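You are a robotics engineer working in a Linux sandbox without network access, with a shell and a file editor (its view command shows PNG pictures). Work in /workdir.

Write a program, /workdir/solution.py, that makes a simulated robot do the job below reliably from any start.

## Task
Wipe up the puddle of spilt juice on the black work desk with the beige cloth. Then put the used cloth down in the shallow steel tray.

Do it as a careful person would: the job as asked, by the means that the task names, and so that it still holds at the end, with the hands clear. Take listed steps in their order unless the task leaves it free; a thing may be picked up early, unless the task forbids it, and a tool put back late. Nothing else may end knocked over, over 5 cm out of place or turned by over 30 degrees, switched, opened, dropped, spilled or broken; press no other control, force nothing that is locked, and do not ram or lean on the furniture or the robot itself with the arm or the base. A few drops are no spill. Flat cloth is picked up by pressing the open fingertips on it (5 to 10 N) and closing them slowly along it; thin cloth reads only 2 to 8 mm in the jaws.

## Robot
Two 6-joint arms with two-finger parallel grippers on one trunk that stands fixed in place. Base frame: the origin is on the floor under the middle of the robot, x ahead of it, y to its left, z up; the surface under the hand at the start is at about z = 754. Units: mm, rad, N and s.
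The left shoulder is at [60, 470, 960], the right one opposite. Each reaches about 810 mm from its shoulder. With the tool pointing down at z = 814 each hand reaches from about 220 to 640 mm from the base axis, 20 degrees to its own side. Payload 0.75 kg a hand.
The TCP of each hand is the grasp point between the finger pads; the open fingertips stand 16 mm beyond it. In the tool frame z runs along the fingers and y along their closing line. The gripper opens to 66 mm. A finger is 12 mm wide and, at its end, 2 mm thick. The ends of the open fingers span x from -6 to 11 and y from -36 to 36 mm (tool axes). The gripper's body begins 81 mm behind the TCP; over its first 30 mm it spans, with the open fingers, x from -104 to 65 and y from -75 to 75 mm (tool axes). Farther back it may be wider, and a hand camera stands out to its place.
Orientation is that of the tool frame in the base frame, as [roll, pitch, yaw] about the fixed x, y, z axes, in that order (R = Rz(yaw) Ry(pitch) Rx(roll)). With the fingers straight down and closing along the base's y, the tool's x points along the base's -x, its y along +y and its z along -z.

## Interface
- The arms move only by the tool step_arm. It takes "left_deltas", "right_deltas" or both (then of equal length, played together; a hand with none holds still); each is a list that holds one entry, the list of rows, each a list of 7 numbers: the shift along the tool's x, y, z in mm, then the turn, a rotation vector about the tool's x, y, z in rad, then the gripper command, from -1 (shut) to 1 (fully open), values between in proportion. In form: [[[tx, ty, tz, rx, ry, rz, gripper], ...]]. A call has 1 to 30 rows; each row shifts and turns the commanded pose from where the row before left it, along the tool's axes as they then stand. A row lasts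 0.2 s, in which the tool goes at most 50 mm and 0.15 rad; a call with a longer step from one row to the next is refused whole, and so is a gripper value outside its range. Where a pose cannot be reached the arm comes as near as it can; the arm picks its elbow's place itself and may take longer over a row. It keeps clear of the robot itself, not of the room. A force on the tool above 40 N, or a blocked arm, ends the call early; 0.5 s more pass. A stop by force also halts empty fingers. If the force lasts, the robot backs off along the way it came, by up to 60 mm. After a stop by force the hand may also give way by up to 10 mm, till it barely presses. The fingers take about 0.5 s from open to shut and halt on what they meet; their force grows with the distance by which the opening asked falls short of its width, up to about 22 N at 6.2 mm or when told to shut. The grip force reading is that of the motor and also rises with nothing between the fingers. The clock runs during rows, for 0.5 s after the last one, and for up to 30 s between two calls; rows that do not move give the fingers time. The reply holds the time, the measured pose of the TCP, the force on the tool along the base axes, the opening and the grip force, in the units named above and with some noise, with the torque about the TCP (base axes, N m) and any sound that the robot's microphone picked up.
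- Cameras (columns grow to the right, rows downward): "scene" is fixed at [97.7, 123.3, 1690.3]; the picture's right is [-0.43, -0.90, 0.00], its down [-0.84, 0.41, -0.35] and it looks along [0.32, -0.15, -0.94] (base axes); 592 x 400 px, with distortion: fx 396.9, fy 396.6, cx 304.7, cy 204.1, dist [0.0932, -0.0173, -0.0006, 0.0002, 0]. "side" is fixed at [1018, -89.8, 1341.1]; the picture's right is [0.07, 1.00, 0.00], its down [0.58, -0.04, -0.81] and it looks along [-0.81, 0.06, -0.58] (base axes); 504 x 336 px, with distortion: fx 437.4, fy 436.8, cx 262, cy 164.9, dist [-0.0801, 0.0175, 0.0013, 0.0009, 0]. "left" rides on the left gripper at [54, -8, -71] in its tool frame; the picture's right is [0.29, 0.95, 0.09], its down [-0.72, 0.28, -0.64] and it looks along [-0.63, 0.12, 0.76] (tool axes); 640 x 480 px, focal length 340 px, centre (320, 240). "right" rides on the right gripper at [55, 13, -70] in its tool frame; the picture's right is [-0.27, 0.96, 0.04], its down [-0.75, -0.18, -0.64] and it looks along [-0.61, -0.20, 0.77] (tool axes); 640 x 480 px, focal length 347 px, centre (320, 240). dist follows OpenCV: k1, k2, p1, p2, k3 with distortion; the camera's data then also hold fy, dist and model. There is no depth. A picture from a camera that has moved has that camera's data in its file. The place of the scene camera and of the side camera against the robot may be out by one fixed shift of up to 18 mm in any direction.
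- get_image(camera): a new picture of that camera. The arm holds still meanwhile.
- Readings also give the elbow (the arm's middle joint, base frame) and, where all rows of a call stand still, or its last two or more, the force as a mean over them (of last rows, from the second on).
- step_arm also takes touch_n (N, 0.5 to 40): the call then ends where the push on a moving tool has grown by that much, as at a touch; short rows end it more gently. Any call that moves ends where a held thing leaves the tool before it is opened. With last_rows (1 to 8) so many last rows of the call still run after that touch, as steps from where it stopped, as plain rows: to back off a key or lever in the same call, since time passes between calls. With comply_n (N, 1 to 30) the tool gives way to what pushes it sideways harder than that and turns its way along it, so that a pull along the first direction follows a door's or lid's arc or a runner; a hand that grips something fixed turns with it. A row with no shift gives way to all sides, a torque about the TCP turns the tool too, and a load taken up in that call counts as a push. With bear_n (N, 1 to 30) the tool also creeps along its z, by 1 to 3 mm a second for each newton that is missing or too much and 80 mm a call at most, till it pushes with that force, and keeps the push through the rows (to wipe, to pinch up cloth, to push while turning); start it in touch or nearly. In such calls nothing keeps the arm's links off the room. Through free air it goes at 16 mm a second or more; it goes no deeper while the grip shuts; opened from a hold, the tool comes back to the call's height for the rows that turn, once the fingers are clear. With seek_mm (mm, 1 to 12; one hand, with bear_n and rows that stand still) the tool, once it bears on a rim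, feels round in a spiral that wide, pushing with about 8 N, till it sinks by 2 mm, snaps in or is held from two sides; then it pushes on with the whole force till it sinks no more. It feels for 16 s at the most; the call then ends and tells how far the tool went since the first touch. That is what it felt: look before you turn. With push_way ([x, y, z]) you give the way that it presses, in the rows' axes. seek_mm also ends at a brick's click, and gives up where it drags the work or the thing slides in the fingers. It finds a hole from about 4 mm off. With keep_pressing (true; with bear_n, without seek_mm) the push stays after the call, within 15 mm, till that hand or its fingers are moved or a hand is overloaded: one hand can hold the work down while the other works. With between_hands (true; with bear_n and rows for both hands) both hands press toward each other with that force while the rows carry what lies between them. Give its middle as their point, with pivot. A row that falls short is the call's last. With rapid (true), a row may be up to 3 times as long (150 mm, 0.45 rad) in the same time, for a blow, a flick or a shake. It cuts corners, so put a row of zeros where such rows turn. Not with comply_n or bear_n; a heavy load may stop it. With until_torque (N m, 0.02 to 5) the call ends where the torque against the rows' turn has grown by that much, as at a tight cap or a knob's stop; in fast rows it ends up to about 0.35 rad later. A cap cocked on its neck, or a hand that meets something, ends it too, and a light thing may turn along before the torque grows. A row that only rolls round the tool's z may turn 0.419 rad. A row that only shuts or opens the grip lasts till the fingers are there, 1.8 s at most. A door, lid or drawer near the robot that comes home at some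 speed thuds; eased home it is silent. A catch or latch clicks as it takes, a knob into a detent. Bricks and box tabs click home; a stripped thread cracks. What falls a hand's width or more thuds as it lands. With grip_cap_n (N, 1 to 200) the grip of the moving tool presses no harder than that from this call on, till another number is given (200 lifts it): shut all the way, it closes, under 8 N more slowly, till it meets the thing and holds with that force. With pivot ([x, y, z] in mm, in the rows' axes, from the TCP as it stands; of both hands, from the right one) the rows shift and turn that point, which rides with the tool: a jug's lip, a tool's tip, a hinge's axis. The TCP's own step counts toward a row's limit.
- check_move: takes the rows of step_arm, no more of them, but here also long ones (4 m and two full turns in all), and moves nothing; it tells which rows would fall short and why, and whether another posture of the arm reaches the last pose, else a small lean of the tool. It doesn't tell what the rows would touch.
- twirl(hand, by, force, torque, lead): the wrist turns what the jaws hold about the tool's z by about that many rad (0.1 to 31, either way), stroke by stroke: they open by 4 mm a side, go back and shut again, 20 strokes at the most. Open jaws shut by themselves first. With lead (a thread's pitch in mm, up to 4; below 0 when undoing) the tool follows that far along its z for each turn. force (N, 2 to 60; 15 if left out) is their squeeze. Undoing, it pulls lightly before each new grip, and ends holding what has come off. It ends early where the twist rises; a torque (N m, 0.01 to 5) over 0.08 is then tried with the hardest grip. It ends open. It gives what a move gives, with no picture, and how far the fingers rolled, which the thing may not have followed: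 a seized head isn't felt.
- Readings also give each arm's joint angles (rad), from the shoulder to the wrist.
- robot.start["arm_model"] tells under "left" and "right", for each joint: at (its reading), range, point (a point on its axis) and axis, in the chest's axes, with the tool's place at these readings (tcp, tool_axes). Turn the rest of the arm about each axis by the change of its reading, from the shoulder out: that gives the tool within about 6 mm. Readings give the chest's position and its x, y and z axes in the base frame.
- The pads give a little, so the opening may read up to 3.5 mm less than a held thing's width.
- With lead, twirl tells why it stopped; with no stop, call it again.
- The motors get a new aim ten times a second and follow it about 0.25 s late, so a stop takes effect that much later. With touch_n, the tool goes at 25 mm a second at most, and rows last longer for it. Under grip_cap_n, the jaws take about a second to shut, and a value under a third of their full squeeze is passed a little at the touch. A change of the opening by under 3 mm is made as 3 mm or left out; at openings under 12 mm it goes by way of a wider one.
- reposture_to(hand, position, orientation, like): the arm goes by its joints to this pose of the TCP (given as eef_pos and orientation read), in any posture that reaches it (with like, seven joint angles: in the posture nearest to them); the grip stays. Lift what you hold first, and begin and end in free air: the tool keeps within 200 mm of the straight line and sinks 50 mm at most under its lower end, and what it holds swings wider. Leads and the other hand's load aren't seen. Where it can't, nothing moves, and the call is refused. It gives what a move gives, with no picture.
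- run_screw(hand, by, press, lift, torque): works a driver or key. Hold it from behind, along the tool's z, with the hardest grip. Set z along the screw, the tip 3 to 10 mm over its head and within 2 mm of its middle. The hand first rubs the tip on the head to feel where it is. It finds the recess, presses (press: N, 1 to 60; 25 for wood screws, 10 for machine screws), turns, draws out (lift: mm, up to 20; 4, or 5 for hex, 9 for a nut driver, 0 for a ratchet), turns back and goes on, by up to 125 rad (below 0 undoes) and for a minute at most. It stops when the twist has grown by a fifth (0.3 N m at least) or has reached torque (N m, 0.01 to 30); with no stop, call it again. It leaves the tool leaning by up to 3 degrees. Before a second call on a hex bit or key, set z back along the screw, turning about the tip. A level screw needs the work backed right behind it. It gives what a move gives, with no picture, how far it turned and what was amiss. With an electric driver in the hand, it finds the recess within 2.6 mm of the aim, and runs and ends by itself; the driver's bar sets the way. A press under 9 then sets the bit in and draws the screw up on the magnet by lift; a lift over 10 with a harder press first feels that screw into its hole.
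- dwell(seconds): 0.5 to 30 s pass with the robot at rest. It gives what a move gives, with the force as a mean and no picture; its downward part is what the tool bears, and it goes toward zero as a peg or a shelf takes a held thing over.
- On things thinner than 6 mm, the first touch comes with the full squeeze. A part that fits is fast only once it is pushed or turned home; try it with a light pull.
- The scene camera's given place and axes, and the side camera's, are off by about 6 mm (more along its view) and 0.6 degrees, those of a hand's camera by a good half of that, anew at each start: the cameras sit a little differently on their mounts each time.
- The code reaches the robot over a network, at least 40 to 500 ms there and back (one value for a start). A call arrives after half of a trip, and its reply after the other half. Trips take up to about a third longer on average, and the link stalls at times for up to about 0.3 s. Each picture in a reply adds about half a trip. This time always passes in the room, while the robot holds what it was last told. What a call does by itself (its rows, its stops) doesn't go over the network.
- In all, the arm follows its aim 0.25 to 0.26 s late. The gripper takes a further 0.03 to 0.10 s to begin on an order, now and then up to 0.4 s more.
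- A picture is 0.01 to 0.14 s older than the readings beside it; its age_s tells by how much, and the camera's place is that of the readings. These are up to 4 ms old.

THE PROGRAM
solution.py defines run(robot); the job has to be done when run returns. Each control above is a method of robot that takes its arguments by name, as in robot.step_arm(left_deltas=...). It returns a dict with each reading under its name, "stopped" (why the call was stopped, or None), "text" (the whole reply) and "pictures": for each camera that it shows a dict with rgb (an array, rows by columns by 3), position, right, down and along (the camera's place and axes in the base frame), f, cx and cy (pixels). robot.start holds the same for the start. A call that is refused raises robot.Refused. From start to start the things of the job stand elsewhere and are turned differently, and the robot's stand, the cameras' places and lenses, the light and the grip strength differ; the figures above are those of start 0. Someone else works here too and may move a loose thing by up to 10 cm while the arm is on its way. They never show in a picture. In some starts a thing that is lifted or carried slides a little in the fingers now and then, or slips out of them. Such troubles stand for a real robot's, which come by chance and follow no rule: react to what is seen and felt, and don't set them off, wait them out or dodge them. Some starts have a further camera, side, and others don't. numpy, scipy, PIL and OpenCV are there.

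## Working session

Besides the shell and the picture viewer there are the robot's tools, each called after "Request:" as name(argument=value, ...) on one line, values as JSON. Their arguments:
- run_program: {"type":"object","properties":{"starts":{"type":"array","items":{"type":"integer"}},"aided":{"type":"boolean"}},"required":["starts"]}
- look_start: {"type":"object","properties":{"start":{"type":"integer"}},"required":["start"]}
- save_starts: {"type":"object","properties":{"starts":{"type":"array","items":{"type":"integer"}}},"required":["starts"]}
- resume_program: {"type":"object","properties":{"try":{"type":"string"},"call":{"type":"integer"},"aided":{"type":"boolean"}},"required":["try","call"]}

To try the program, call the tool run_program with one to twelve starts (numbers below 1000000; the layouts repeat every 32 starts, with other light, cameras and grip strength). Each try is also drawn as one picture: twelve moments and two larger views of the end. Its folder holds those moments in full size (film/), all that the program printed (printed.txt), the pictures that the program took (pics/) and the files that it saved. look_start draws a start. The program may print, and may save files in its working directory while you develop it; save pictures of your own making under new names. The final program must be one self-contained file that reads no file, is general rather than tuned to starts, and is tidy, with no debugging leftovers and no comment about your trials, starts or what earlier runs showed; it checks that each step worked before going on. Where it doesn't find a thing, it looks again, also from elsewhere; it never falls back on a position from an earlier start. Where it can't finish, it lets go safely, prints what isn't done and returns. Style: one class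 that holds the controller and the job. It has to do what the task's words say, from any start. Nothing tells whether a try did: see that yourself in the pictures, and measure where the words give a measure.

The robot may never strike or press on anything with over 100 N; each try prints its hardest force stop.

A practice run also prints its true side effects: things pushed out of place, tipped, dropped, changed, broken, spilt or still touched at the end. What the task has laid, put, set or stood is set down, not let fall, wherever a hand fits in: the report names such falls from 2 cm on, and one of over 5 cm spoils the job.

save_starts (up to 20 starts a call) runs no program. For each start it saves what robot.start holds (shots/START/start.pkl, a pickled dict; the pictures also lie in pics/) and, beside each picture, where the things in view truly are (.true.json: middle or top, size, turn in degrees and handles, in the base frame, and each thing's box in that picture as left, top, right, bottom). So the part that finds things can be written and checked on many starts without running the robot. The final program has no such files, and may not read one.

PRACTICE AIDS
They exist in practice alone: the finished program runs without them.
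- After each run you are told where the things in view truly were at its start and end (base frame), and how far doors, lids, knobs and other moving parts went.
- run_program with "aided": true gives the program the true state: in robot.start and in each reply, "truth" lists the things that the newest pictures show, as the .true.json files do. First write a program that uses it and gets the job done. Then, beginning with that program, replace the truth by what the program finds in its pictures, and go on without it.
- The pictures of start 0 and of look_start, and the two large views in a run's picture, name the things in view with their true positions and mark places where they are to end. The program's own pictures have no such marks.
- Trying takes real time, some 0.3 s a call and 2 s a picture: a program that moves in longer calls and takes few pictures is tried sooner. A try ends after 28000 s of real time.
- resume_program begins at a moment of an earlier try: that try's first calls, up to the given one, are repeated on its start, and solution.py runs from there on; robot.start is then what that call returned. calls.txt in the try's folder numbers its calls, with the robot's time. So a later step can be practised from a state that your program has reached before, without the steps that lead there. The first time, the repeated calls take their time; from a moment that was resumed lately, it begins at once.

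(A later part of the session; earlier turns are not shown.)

Request:
run_program(starts=[30,22,125,135,1,2,5,9,117,114,6], aided=true)

```text
start 30: the program ran to its end; ended at 166 s after 108 calls; force stops 0; side effects: none; picture: runs/011_start30/film.png
truly, at the start (base frame, mm): beige cloth middle [368.0, -1059.0, 765.0], its own corners [[486.0, -1067.0, 767.0], [471.0, -1071.0, 770.0], [452.0, -1087.0, 774.0], [484.0, -1064.0, 764.0]], 26% lying open; steel tool tray top [454.0, -657.0, 763.0], turned -173.0 degrees; steel tool tray middle [454.0, -657.0, 768.0], turned -173.0 degrees
truly, at the end (base frame, mm): beige cloth middle [453.0, -660.0, 786.0], its own corners [[523.0, -608.0, 775.0], [512.0, -612.0, 769.0], [522.0, -604.0, 778.0], [501.0, -695.0, 765.0]], 14% lying open; steel tool tray middle [454.0, -657.0, 768.0], turned -173.0 degrees
faults {'slip_carry': 0.6}
The cloth has slipped out of the fingers.
  share 0.92 [-0. -1.]
The juice is wiped up.
The cloth lies in the tray.
t 164.9 steps ['survey', 'pick_up', 'wipe', 'pick_up', 'wipe', 'wipe', 'put_in_tray']

start 22: the program ran to its end; ended at 196 s after 111 calls; force stops 0; side effects: none; picture: runs/011_start22/film.png
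truly, at the start (base frame, mm): beige cloth middle [59.0, -1056.0, 764.0], its own corners [[142.0, -1141.0, 766.0], [128.0, -1134.0, 769.0], [103.0, -1133.0, 773.0], [142.0, -1138.0, 762.0]], 26% lying open; steel tool tray top [425.0, -844.0, 761.0], turned -79.0 degrees
truly, at the end (base frame, mm): beige cloth middle [428.0, -839.0, 787.0], its own corners [[471.0, -911.0, 765.0], [490.0, -885.0, 777.0], [476.0, -911.0, 792.0], [447.0, -891.0, 768.0]], 16% lying open; steel tool tray top [425.0, -844.0, 761.0], turned -79.0 degrees
faults {'slip_tray': 1.0}
The cloth has slipped out of the fingers.
  share 0.82 [-2.  3.]
The juice is wiped up.
The cloth lies in the tray.
t 193.8 steps ['survey', 'pick_up', 'wipe', 'wipe', 'put_in_tray', 'pick_up', 'put_in_tray']

start 125: the program ran to its end; ended at 169 s after 99 calls; force stops 0; side effects: none; picture: runs/011_start125/film.png
truly, at the start (base frame, mm): beige cloth middle [552.0, -906.0, 765.0], its own corners [[670.0, -921.0, 767.0], [654.0, -924.0, 770.0], [634.0, -939.0, 774.0], [668.0, -918.0, 764.0]], 26% lying open; steel tool tray top [750.0, -527.0, 763.0], turned -85.0 degrees
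truly, at the end (base frame, mm): beige cloth middle [775.0, -531.0, 789.0], its own corners [[808.0, -600.0, 765.0], [834.0, -596.0, 780.0], [804.0, -609.0, 808.0], [810.0, -564.0, 778.0]], 17% lying open; steel tool tray top [750.0, -527.0, 763.0], turned -85.0 degrees
faults {'place': (10, 45)}
  share 0.72 [ 0. 12.]
The juice is wiped up.
The cloth lies in the tray.
t 167.7 steps ['survey', 'pick_up', 'wipe', 'wipe', 'put_in_tray', 'put_in_tray']

start 135: the program ran to its end; ended at 187 s after 128 calls; force stops 0; side effects: none; picture: runs/011_start135/film.png
truly, at the start (base frame, mm): beige cloth middle [607.0, -922.0, 765.0], its own corners [[725.0, -913.0, 767.0], [711.0, -919.0, 770.0], [695.0, -938.0, 774.0], [723.0, -910.0, 763.0]], 26% lying open; steel tool tray top [700.0, -462.0, 762.0], turned -83.0 degrees; steel tool tray middle [700.0, -462.0, 768.0], turned -83.0 degrees
truly, at the end (base frame, mm): beige cloth middle [698.0, -462.0, 786.0], its own corners [[736.0, -532.0, 768.0], [757.0, -523.0, 781.0], [734.0, -545.0, 795.0], [729.0, -508.0, 765.0]], 15% lying open; steel tool tray top [700.0, -462.0, 762.0], turned -83.0 degrees
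faults {'cloth': (-30, 50), 'slip_aside': 0.7}
The cloth has slipped out of the fingers.
  share 0.82 [-1. -0.]
The juice is wiped up.
The cloth lies in the tray.
t 186.3 steps ['survey', 'pick_up', 'pick_up', 'wipe', 'pick_up', 'wipe', 'wipe', 'put_in_tray']

start 1: the program ran to its end; ended at 172 s after 109 calls; force stops 0; side effects: none; picture: runs/011_start1/film.png
truly, at the start (base frame, mm): beige cloth middle [558.0, -273.0, 758.0], its own corners [[648.0, -196.0, 760.0], [641.0, -210.0, 763.0], [638.0, -235.0, 767.0], [645.0, -195.0, 756.0]], 26% lying open; steel tool tray top [262.0, -15.0, 755.0], turned 87.0 degrees; steel tool tray middle [262.0, -15.0, 761.0], turned 87.0 degrees; nail sticker sheet middle [523.0, -128.0, 753.0], its own corners [[499.0, -172.0, 752.0], [560.0, -164.0, 752.0], [548.0, -83.0, 752.0], [487.0, -91.0, 752.0]], 100% lying open; black bead pouch middle [615.0, -69.0, 759.0]; silver stud pouch middle [611.0, 81.0, 755.0]; empty film wrapper middle [629.0, 22.0, 754.0], its own corners [[592.0, 37.0, 757.0], [591.0, 15.0, 752.0], [665.0, 6.0, 757.0], [668.0, 28.0, 753.0]], 87% lying open; pink bead pouch middle [609.0, 157.0, 755.0]; pearl bead pouch middle [658.0, -44.0, 755.0]; gold stud pouch middle [643.0, -159.0, 756.0]
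truly, at the end (base frame, mm): beige cloth middle [260.0, -37.0, 779.0], its own corners [[203.0, -1.0, 764.0], [197.0, -21.0, 773.0], [204.0, 29.0, 784.0], [242.0, -14.0, 758.0]], 16% lying open; steel tool tray top [262.0, -15.0, 755.0], turned 87.0 degrees; practice tile middle [518.0, 572.0, 757.0], turned -9.0 degrees; nail lamp middle [552.0, 733.0, 797.0], turned -93.0 degrees
faults {'slip_lift': 0.8}
The cloth has slipped out of the fingers.
  share 0.81 [13. -4.]
The juice is wiped up.
The cloth lies in the tray.
t 171.0 steps ['survey', 'pick_up', 'pick_up', 'wipe', 'wipe', 'put_in_tray']

start 2: the program ran to its end; ended at 191 s after 134 calls; force stops 0; side effects: none; picture: runs/011_start2/film.png
truly, at the start (base frame, mm): beige cloth middle [609.0, -209.0, 746.0], its own corners [[695.0, -127.0, 749.0], [688.0, -141.0, 752.0], [687.0, -166.0, 755.0], [691.0, -126.0, 745.0]], 26% lying open; steel tool tray top [325.0, 196.0, 744.0], turned -33.0 degrees; steel tool tray middle [325.0, 196.0, 750.0], turned -33.0 degrees; silver stud pouch middle [641.0, 148.0, 744.0]; pink bead pouch middle [634.0, 223.0, 744.0]; empty film wrapper middle [662.0, 89.0, 743.0], its own corners [[624.0, 103.0, 745.0], [624.0, 81.0, 741.0], [699.0, 76.0, 746.0], [701.0, 98.0, 741.0]], 87% lying open; nail sticker sheet middle [566.0, -66.0, 741.0], its own corners [[544.0, -112.0, 741.0], [604.0, -100.0, 741.0], [588.0, -20.0, 741.0], [527.0, -32.0, 741.0]], 100% lying open; black bead pouch middle [654.0, -2.0, 748.0]; pearl bead pouch middle [696.0, 25.0, 744.0]; clear box lid middle [676.0, 387.0, 747.0], turned -92.0 degrees; gold stud pouch middle [687.0, -90.0, 744.0]
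truly, at the end (base frame, mm): beige cloth middle [335.0, 187.0, 765.0], its own corners [[269.0, 211.0, 746.0], [242.0, 179.0, 754.0], [254.0, 225.0, 787.0], [284.0, 184.0, 753.0]], 17% lying open; steel tool tray top [325.0, 196.0, 744.0], turned -33.0 degrees; steel tool tray middle [325.0, 196.0, 750.0], turned -33.0 degrees; practice tile middle [543.0, 621.0, 746.0], turned 43.0 degrees; sixty second key middle [509.0, 753.0, 831.0], slid to -0.0 (shut 0.0, open 2.0); practice tile middle [291.0, -822.0, 746.0], turned -81.0 degrees
truly, parts that move: sixty second key slides from 0 (shut) to 2 (open) mm: -0 at the start, -0 to -0 on the way, -0 at the end
faults {'slip_tray': 0.8}
The cloth has slipped out of the fingers.
  share 0.88 [ 8. -5.]
The juice is wiped up.
The cloth lies in the tray.
t 190.2 steps ['survey', 'pick_up', 'wipe', 'wipe', 'lay_down', 'pick_up', 'put_in_tray', 'pick_up', 'put_in_tray']

start 5: the program ran to its end; ended at 171 s after 100 calls; force stops 0; side effects: none; picture: runs/011_start5/film.png
truly, at the start (base frame, mm): beige cloth middle [318.0, -481.0, 761.0], its own corners [[437.0, -476.0, 763.0], [422.0, -482.0, 766.0], [405.0, -500.0, 770.0], [434.0, -473.0, 759.0]], 26% lying open; steel tool tray top [343.0, 57.0, 758.0], turned 44.0 degrees; steel tool tray middle [343.0, 57.0, 764.0], turned 44.0 degrees; nail sticker sheet middle [381.0, -345.0, 755.0], its own corners [[333.0, -365.0, 755.0], [387.0, -396.0, 755.0], [428.0, -325.0, 755.0], [374.0, -294.0, 755.0]], 100% lying open; gold stud pouch middle [455.0, -444.0, 758.0]; black bead pouch middle [489.0, -356.0, 762.0]; pearl bead pouch middle [538.0, -363.0, 758.0]; empty film wrapper middle [555.0, -292.0, 757.0], its own corners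 [[536.0, -258.0, 760.0], [522.0, -274.0, 755.0], [574.0, -327.0, 760.0], [590.0, -312.0, 756.0]], 87% lying open; silver stud pouch middle [578.0, -235.0, 758.0]; pink bead pouch middle [623.0, -174.0, 758.0]
truly, at the end (base frame, mm): beige cloth middle [388.0, 88.0, 783.0], its own corners [[429.0, 174.0, 759.0], [364.0, 149.0, 778.0], [380.0, 153.0, 774.0], [455.0, 113.0, 757.0]], 15% lying open; steel tool tray top [343.0, 57.0, 758.0], turned 44.0 degrees; nail sticker sheet middle [381.0, -345.0, 755.0], its own corners [[333.0, -365.0, 755.0], [387.0, -396.0, 755.0], [428.0, -325.0, 755.0], [374.0, -294.0, 755.0]], 100% lying open; gold stud pouch middle [455.0, -444.0, 758.0]; black bead pouch middle [489.0, -356.0, 762.0]; pearl bead pouch middle [538.0, -363.0, 758.0]; empty film wrapper middle [555.0, -292.0, 757.0], its own corners [[536.0, -258.0, 760.0], [522.0, -274.0, 755.0], [574.0, -327.0, 760.0], [590.0, -312.0, 756.0]], 87% lying open
faults {'place': (55, -15)}
  share 0.75 [-27.   4.]
The juice is wiped up.
The cloth lies in the tray.
t 169.9 steps ['survey', 'pick_up', 'wipe', 'wipe', 'put_in_tray']

start 9: the program ran to its end; ended at 185 s after 125 calls; force stops 0; side effects: none; picture: runs/011_start9/film.png
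truly, at the start (base frame, mm): beige cloth middle [568.0, -251.0, 750.0], its own corners [[661.0, -178.0, 753.0], [653.0, -191.0, 756.0], [649.0, -215.0, 759.0], [658.0, -177.0, 749.0]], 26% lying open; steel tool tray top [310.0, 257.0, 748.0], turned 172.0 degrees; steel tool tray middle [310.0, 257.0, 754.0], turned 172.0 degrees; nail sticker sheet middle [539.0, -104.0, 745.0], its own corners [[512.0, -148.0, 745.0], [574.0, -142.0, 745.0], [566.0, -60.0, 745.0], [504.0, -66.0, 745.0]], 100% lying open; silver stud pouch middle [635.0, 101.0, 748.0]; gold stud pouch middle [657.0, -140.0, 748.0]; pink bead pouch middle [636.0, 177.0, 748.0]; black bead pouch middle [633.0, -49.0, 752.0]; empty film wrapper middle [650.0, 41.0, 747.0], its own corners [[614.0, 58.0, 749.0], [612.0, 36.0, 745.0], [686.0, 24.0, 750.0], [689.0, 46.0, 745.0]], 87% lying open
truly, at the end (base frame, mm): beige cloth middle [308.0, 228.0, 777.0], its own corners [[223.0, 192.0, 748.0], [249.0, 177.0, 766.0], [237.0, 201.0, 799.0], [269.0, 207.0, 763.0]], 14% lying open; steel tool tray top [310.0, 257.0, 748.0], turned 172.0 degrees; steel tool tray middle [310.0, 257.0, 754.0], turned 172.0 degrees; practice tile middle [518.0, 557.0, 750.0], turned 22.0 degrees
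faults {'cloth': (-70, 0), 'place': (0, -35)}
  share 0.73 [ -1. -14.]
The juice is wiped up.
The cloth lies in the tray.
t 184.1 steps ['survey', 'pick_up', 'pick_up', 'wipe', 'wipe', 'lay_down', 'pick_up', 'put_in_tray']

start 117: the program ran to its end; ended at 155 s after 112 calls; force stops 0; side effects: none; picture: runs/011_start117/film.png
truly, at the start (base frame, mm): beige cloth middle [589.0, -144.0, 757.0], its own corners [[666.0, -54.0, 759.0], [660.0, -68.0, 762.0], [662.0, -93.0, 766.0], [662.0, -53.0, 755.0]], 26% lying open; steel tool tray top [246.0, 343.0, 754.0], turned 3.0 degrees; steel tool tray middle [246.0, 343.0, 760.0], turned 3.0 degrees; silver stud pouch middle [585.0, 214.0, 754.0]; pink bead pouch middle [571.0, 289.0, 754.0]; empty film wrapper middle [612.0, 159.0, 753.0], its own corners [[573.0, 168.0, 756.0], [576.0, 146.0, 751.0], [651.0, 148.0, 756.0], [650.0, 171.0, 752.0]], 87% lying open; nail sticker sheet middle [532.0, -5.0, 752.0], its own corners [[514.0, -54.0, 751.0], [573.0, -36.0, 751.0], [549.0, 43.0, 751.0], [490.0, 25.0, 751.0]], 100% lying open; black bead pouch middle [613.0, 67.0, 758.0]; pearl bead pouch middle [652.0, 98.0, 754.0]; gold stud pouch middle [655.0, -18.0, 755.0]; practice tile middle [332.0, -784.0, 756.0], turned -76.0 degrees; clear box lid middle [606.0, 451.0, 757.0], turned -70.0 degrees
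truly, at the end (base frame, mm): beige cloth middle [280.0, 352.0, 783.0], its own corners [[218.0, 316.0, 757.0], [243.0, 300.0, 781.0], [207.0, 312.0, 776.0], [236.0, 342.0, 759.0]], 14% lying open; steel tool tray top [246.0, 343.0, 754.0], turned 3.0 degrees; steel tool tray middle [246.0, 343.0, 760.0], turned 3.0 degrees; practice tile middle [342.0, 660.0, 756.0], turned 38.0 degrees; practice tile middle [332.0, -784.0, 756.0], turned -76.0 degrees; clear box lid middle [606.0, 451.0, 757.0], turned -70.0 degrees; practice tile middle [258.0, -797.0, 756.0], turned -89.0 degrees; pink bead pouch middle [571.0, 289.0, 754.0]
faults {}
  share 0.69 [33.  4.]
The juice is wiped up.
The cloth lies in the tray.
t 154.6 steps ['survey', 'pick_up', 'wipe', 'wipe', 'lay_down', 'pick_up', 'put_in_tray']

start 114: the program ran to its end; ended at 178 s after 113 calls; force stops 0; side effects: none; picture: runs/011_start114/film.png
truly, at the start (base frame, mm): beige cloth middle [537.0, -179.0, 761.0], its own corners [[626.0, -101.0, 763.0], [618.0, -114.0, 766.0], [616.0, -139.0, 770.0], [622.0, -100.0, 760.0]], 26% lying open; steel tool tray top [241.0, 216.0, 759.0], turned -57.0 degrees; steel tool tray middle [241.0, 216.0, 764.0], turned -57.0 degrees; practice tile middle [422.0, 621.0, 760.0], turned -31.0 degrees; practice tile middle [194.0, -778.0, 760.0], turned -84.0 degrees; practice tile middle [119.0, -781.0, 760.0], turned -97.0 degrees; sixty second key middle [476.0, 786.0, 845.0], slid to -0.0 (shut 0.0, open 2.0); gel brush middle [-4.0, -826.0, 760.0], turned -88.0 degrees; gel pot lid middle [218.0, -888.0, 775.0], turned -168.0 degrees; gel pot lid middle [143.0, -890.0, 775.0], turned -160.0 degrees; gel pot middle [218.0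, -888.0, 766.0], turned -168.0 degrees; gel pot middle [143.0, -890.0, 766.0], turned -160.0 degrees
truly, at the end (base frame, mm): beige cloth middle [259.0, 196.0, 785.0], its own corners [[242.0, 268.0, 761.0], [192.0, 234.0, 767.0], [206.0, 265.0, 787.0], [245.0, 237.0, 762.0]], 15% lying open; steel tool tray top [241.0, 216.0, 759.0], turned -57.0 degrees; practice tile middle [422.0, 621.0, 760.0], turned -31.0 degrees; steel tool tray middle [241.0, 216.0, 764.0], turned -57.0 degrees; sixty second key middle [476.0, 786.0, 845.0], slid to -0.0 (shut 0.0, open 2.0); practice tile middle [194.0, -778.0, 760.0], turned -84.0 degrees; practice tile middle [119.0, -781.0, 760.0], turned -97.0 degrees
truly, parts that move: sixty second key slides from 0 (shut) to 2 (open) mm: -0 at the start, -0 to -0 on the way, -0 at the end
faults {}
  share 0.78 [22.  2.]
The juice is wiped up.
The cloth lies in the tray.
t 177.0 steps ['survey', 'pick_up', 'wipe', 'wipe', 'lay_down', 'pick_up', 'put_in_tray']

start 6: the program ran to its end; ended at 165 s after 111 calls; force stops 0; side effects: none; picture: runs/011_start6/film.png
truly, at the start (base frame, mm): beige cloth middle [617.0, -119.0, 747.0], its own corners [[698.0, -32.0, 749.0], [692.0, -46.0, 752.0], [692.0, -71.0, 756.0], [694.0, -32.0, 745.0]], 26% lying open; steel tool tray top [282.0, 261.0, 744.0], turned -153.0 degrees; steel tool tray middle [282.0, 261.0, 750.0], turned -153.0 degrees; nail sticker sheet middle [565.0, 21.0, 741.0], its own corners [[546.0, -27.0, 741.0], [606.0, -11.0, 741.0], [584.0, 68.0, 741.0], [525.0, 52.0, 741.0]], 100% lying open; silver stud pouch middle [626.0, 239.0, 744.0]; empty film wrapper middle [651.0, 182.0, 743.0], its own corners [[612.0, 193.0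, 746.0], [614.0, 171.0, 741.0], [689.0, 170.0, 746.0], [689.0, 193.0, 742.0]], 87% lying open; black bead pouch middle [649.0, 90.0, 748.0]; pink bead pouch middle [615.0, 313.0, 744.0]; pearl bead pouch middle [689.0, 120.0, 744.0]; gold stud pouch middle [687.0, 4.0, 744.0]
truly, at the end (base frame, mm): beige cloth middle [288.0, 268.0, 772.0], its own corners [[225.0, 207.0, 759.0], [254.0, 198.0, 747.0], [232.0, 204.0, 771.0], [254.0, 233.0, 751.0]], 14% lying open; steel tool tray top [282.0, 261.0, 744.0], turned -153.0 degrees; steel tool tray middle [282.0, 261.0, 750.0], turned -153.0 degrees; practice tile middle [484.0, 676.0, 746.0], turned 54.0 degrees; practice tile middle [340.0, -751.0, 746.0], turned -78.0 degrees; practice tile middle [265.0, -762.0, 746.0], turned -91.0 degrees; sixty second key middle [456.0, 834.0, 831.0], slid to -0.0 (shut 0.0, open 2.0)
truly, parts that move: sixty second key slides from 0 (shut) to 2 (open) mm: -0 at the start, -0 to -0 on the way, -0 at the end
faults {}
  share 0.87 [-8.  0.]
The juice is wiped up.
The cloth lies in the tray.
t 164.2 steps ['survey', 'pick_up', 'wipe', 'wipe', 'lay_down', 'pick_up', 'put_in_tray']
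```

```bash
cd /workdir && wc -l src/* && cat src/a_head.py && cat build.sh
```

```text
   46 src/a_head.py
  579 src/b_vision.py
  433 src/c_job.py
   34 src/y_faults.py
   83 src/z_dev.py
 1175 total
"""Wipe up the spilt juice with the cloth, then put the cloth down in the steel tray.

Lengths are in mm and angles in rad.  Things are located on a map made with the scene
camera; close looks with the hand cameras tie that map to each arm's own readings.
A pose is (x, y, z, yaw, bank, lean).  With bank and lean at zero the fingers point straight
down and close across the direction yaw, so that pinched cloth forms a ridge along it; lean
swings the fingertips forward along that direction, and bank swings them to its left.
"""
import itertools

import cv2
import numpy as np
from scipy import ndimage
from scipy.optimize import least_squares
from scipy.spatial.transform import Rotation

# The robot.
SHOULDER = {"left": np.array([60.0, 470.0, 960.0]), "right": np.array([60.0, -470.0, 960.0])}
OTHER = {"left": "right", "right": "left"}
LINK = 303.0                    # upper arm and forearm, each
HAND_LENGTH = 200.0             # wrist to TCP
EASY_REACH = 660.0              # shoulder to TCP, level, with the hand leaning a little
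PLATE = np.array([[-260.0, -605.0, 785.0], [178.0, 605.0, 835.0]])  # the board the arms stand on
HAND_HULL = np.array([[65, 25, -66], [65, -25, -66], [-104, 25, -81], [-104, -25, -81],
                      [35, 75, -81], [35, -75, -81], [-35, 75, -81], [-35, -75, -81],
                      [0, 105, -115], [0, -105, -115], [0, 30, -40], [0, -30, -40]], float)
FINGER = ((18, (-8, 12), (-2, 5)), (-15, (-14, 15), (-2, 20)), (-55, (-22, 20), (-2, 42)))  # z, x span, y span
FINGERS_DOWN = Rotation.from_rotvec([0.0, np.pi, 0.0])
UP = np.array([0.0, 0.0, 1.0])
OPEN, AJAR, SHUT = 1.0, 0.2, -1.0
FAST, STEADY, SLOW = 45.0, 30.0, 15.0   # mm a row

# The things.
DESK_GUESS = 750.0              # only the plane of the map; the hands see and feel the true height
TRAY_HALF = np.array([79.0, 49.0])
TRAY_RIM = 17.0
FLAT_CLOTH, BUNCHED_CLOTH = 10.0, 22.0  # height of the outline that a camera sees
CLOTH_HALF = np.array([100.0, 70.0])    # of the held cloth, spread on the desk

# The job.
CARRY_HEIGHT = 145.0
PINCH_HEIGHT = 22.0             # of the TCP over the desk, with the fingertips pressed on the cloth
RELEASE_HEIGHT = 23.0           # of the cloth's middle
STROKE = 55.0                   # to either side of the puddle's middle
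LANES = (0, 15, 15, 0, -15, -15, 0, 15, 0, -15)
FEWEST_WIPES, MOST_WIPES = 2, 6
#!/bin/bash
# build.sh dev|quiet|final
cd /workdir
cat src/a_head.py src/b_vision.py src/c_job.py > solution.py
if [ "$1" != final ]; then
  python3 - "$1" >> solution.py <<'PY'
import re,sys
names=re.findall(r"    def (\w+)\(self",open('/workdir/src/c_job.py').read())
skip={'__init__','rows','send','move','aloft','rise','work_jaws','park','look','offset','for_hand','viewpoints','crowding','hand_for','picker','do_job','run','give_up','tray_poses','strain','holds_cloth','done_wiping','note_tray','note_release','search','pinch_pose','goal','measured','width','plane'}
print("\n_SNAP =",sys.argv[1]=='dev')
print("_WRAP =",[n for n in names if n not in skip])
PY
  cat src/z_dev.py >> solution.py
  [ -n "$2" ] && cat "$2" >> solution.py
fi
python3 -c "import ast;ast.parse(open('/workdir/solution.py').read())" && wc -l solution.py
```

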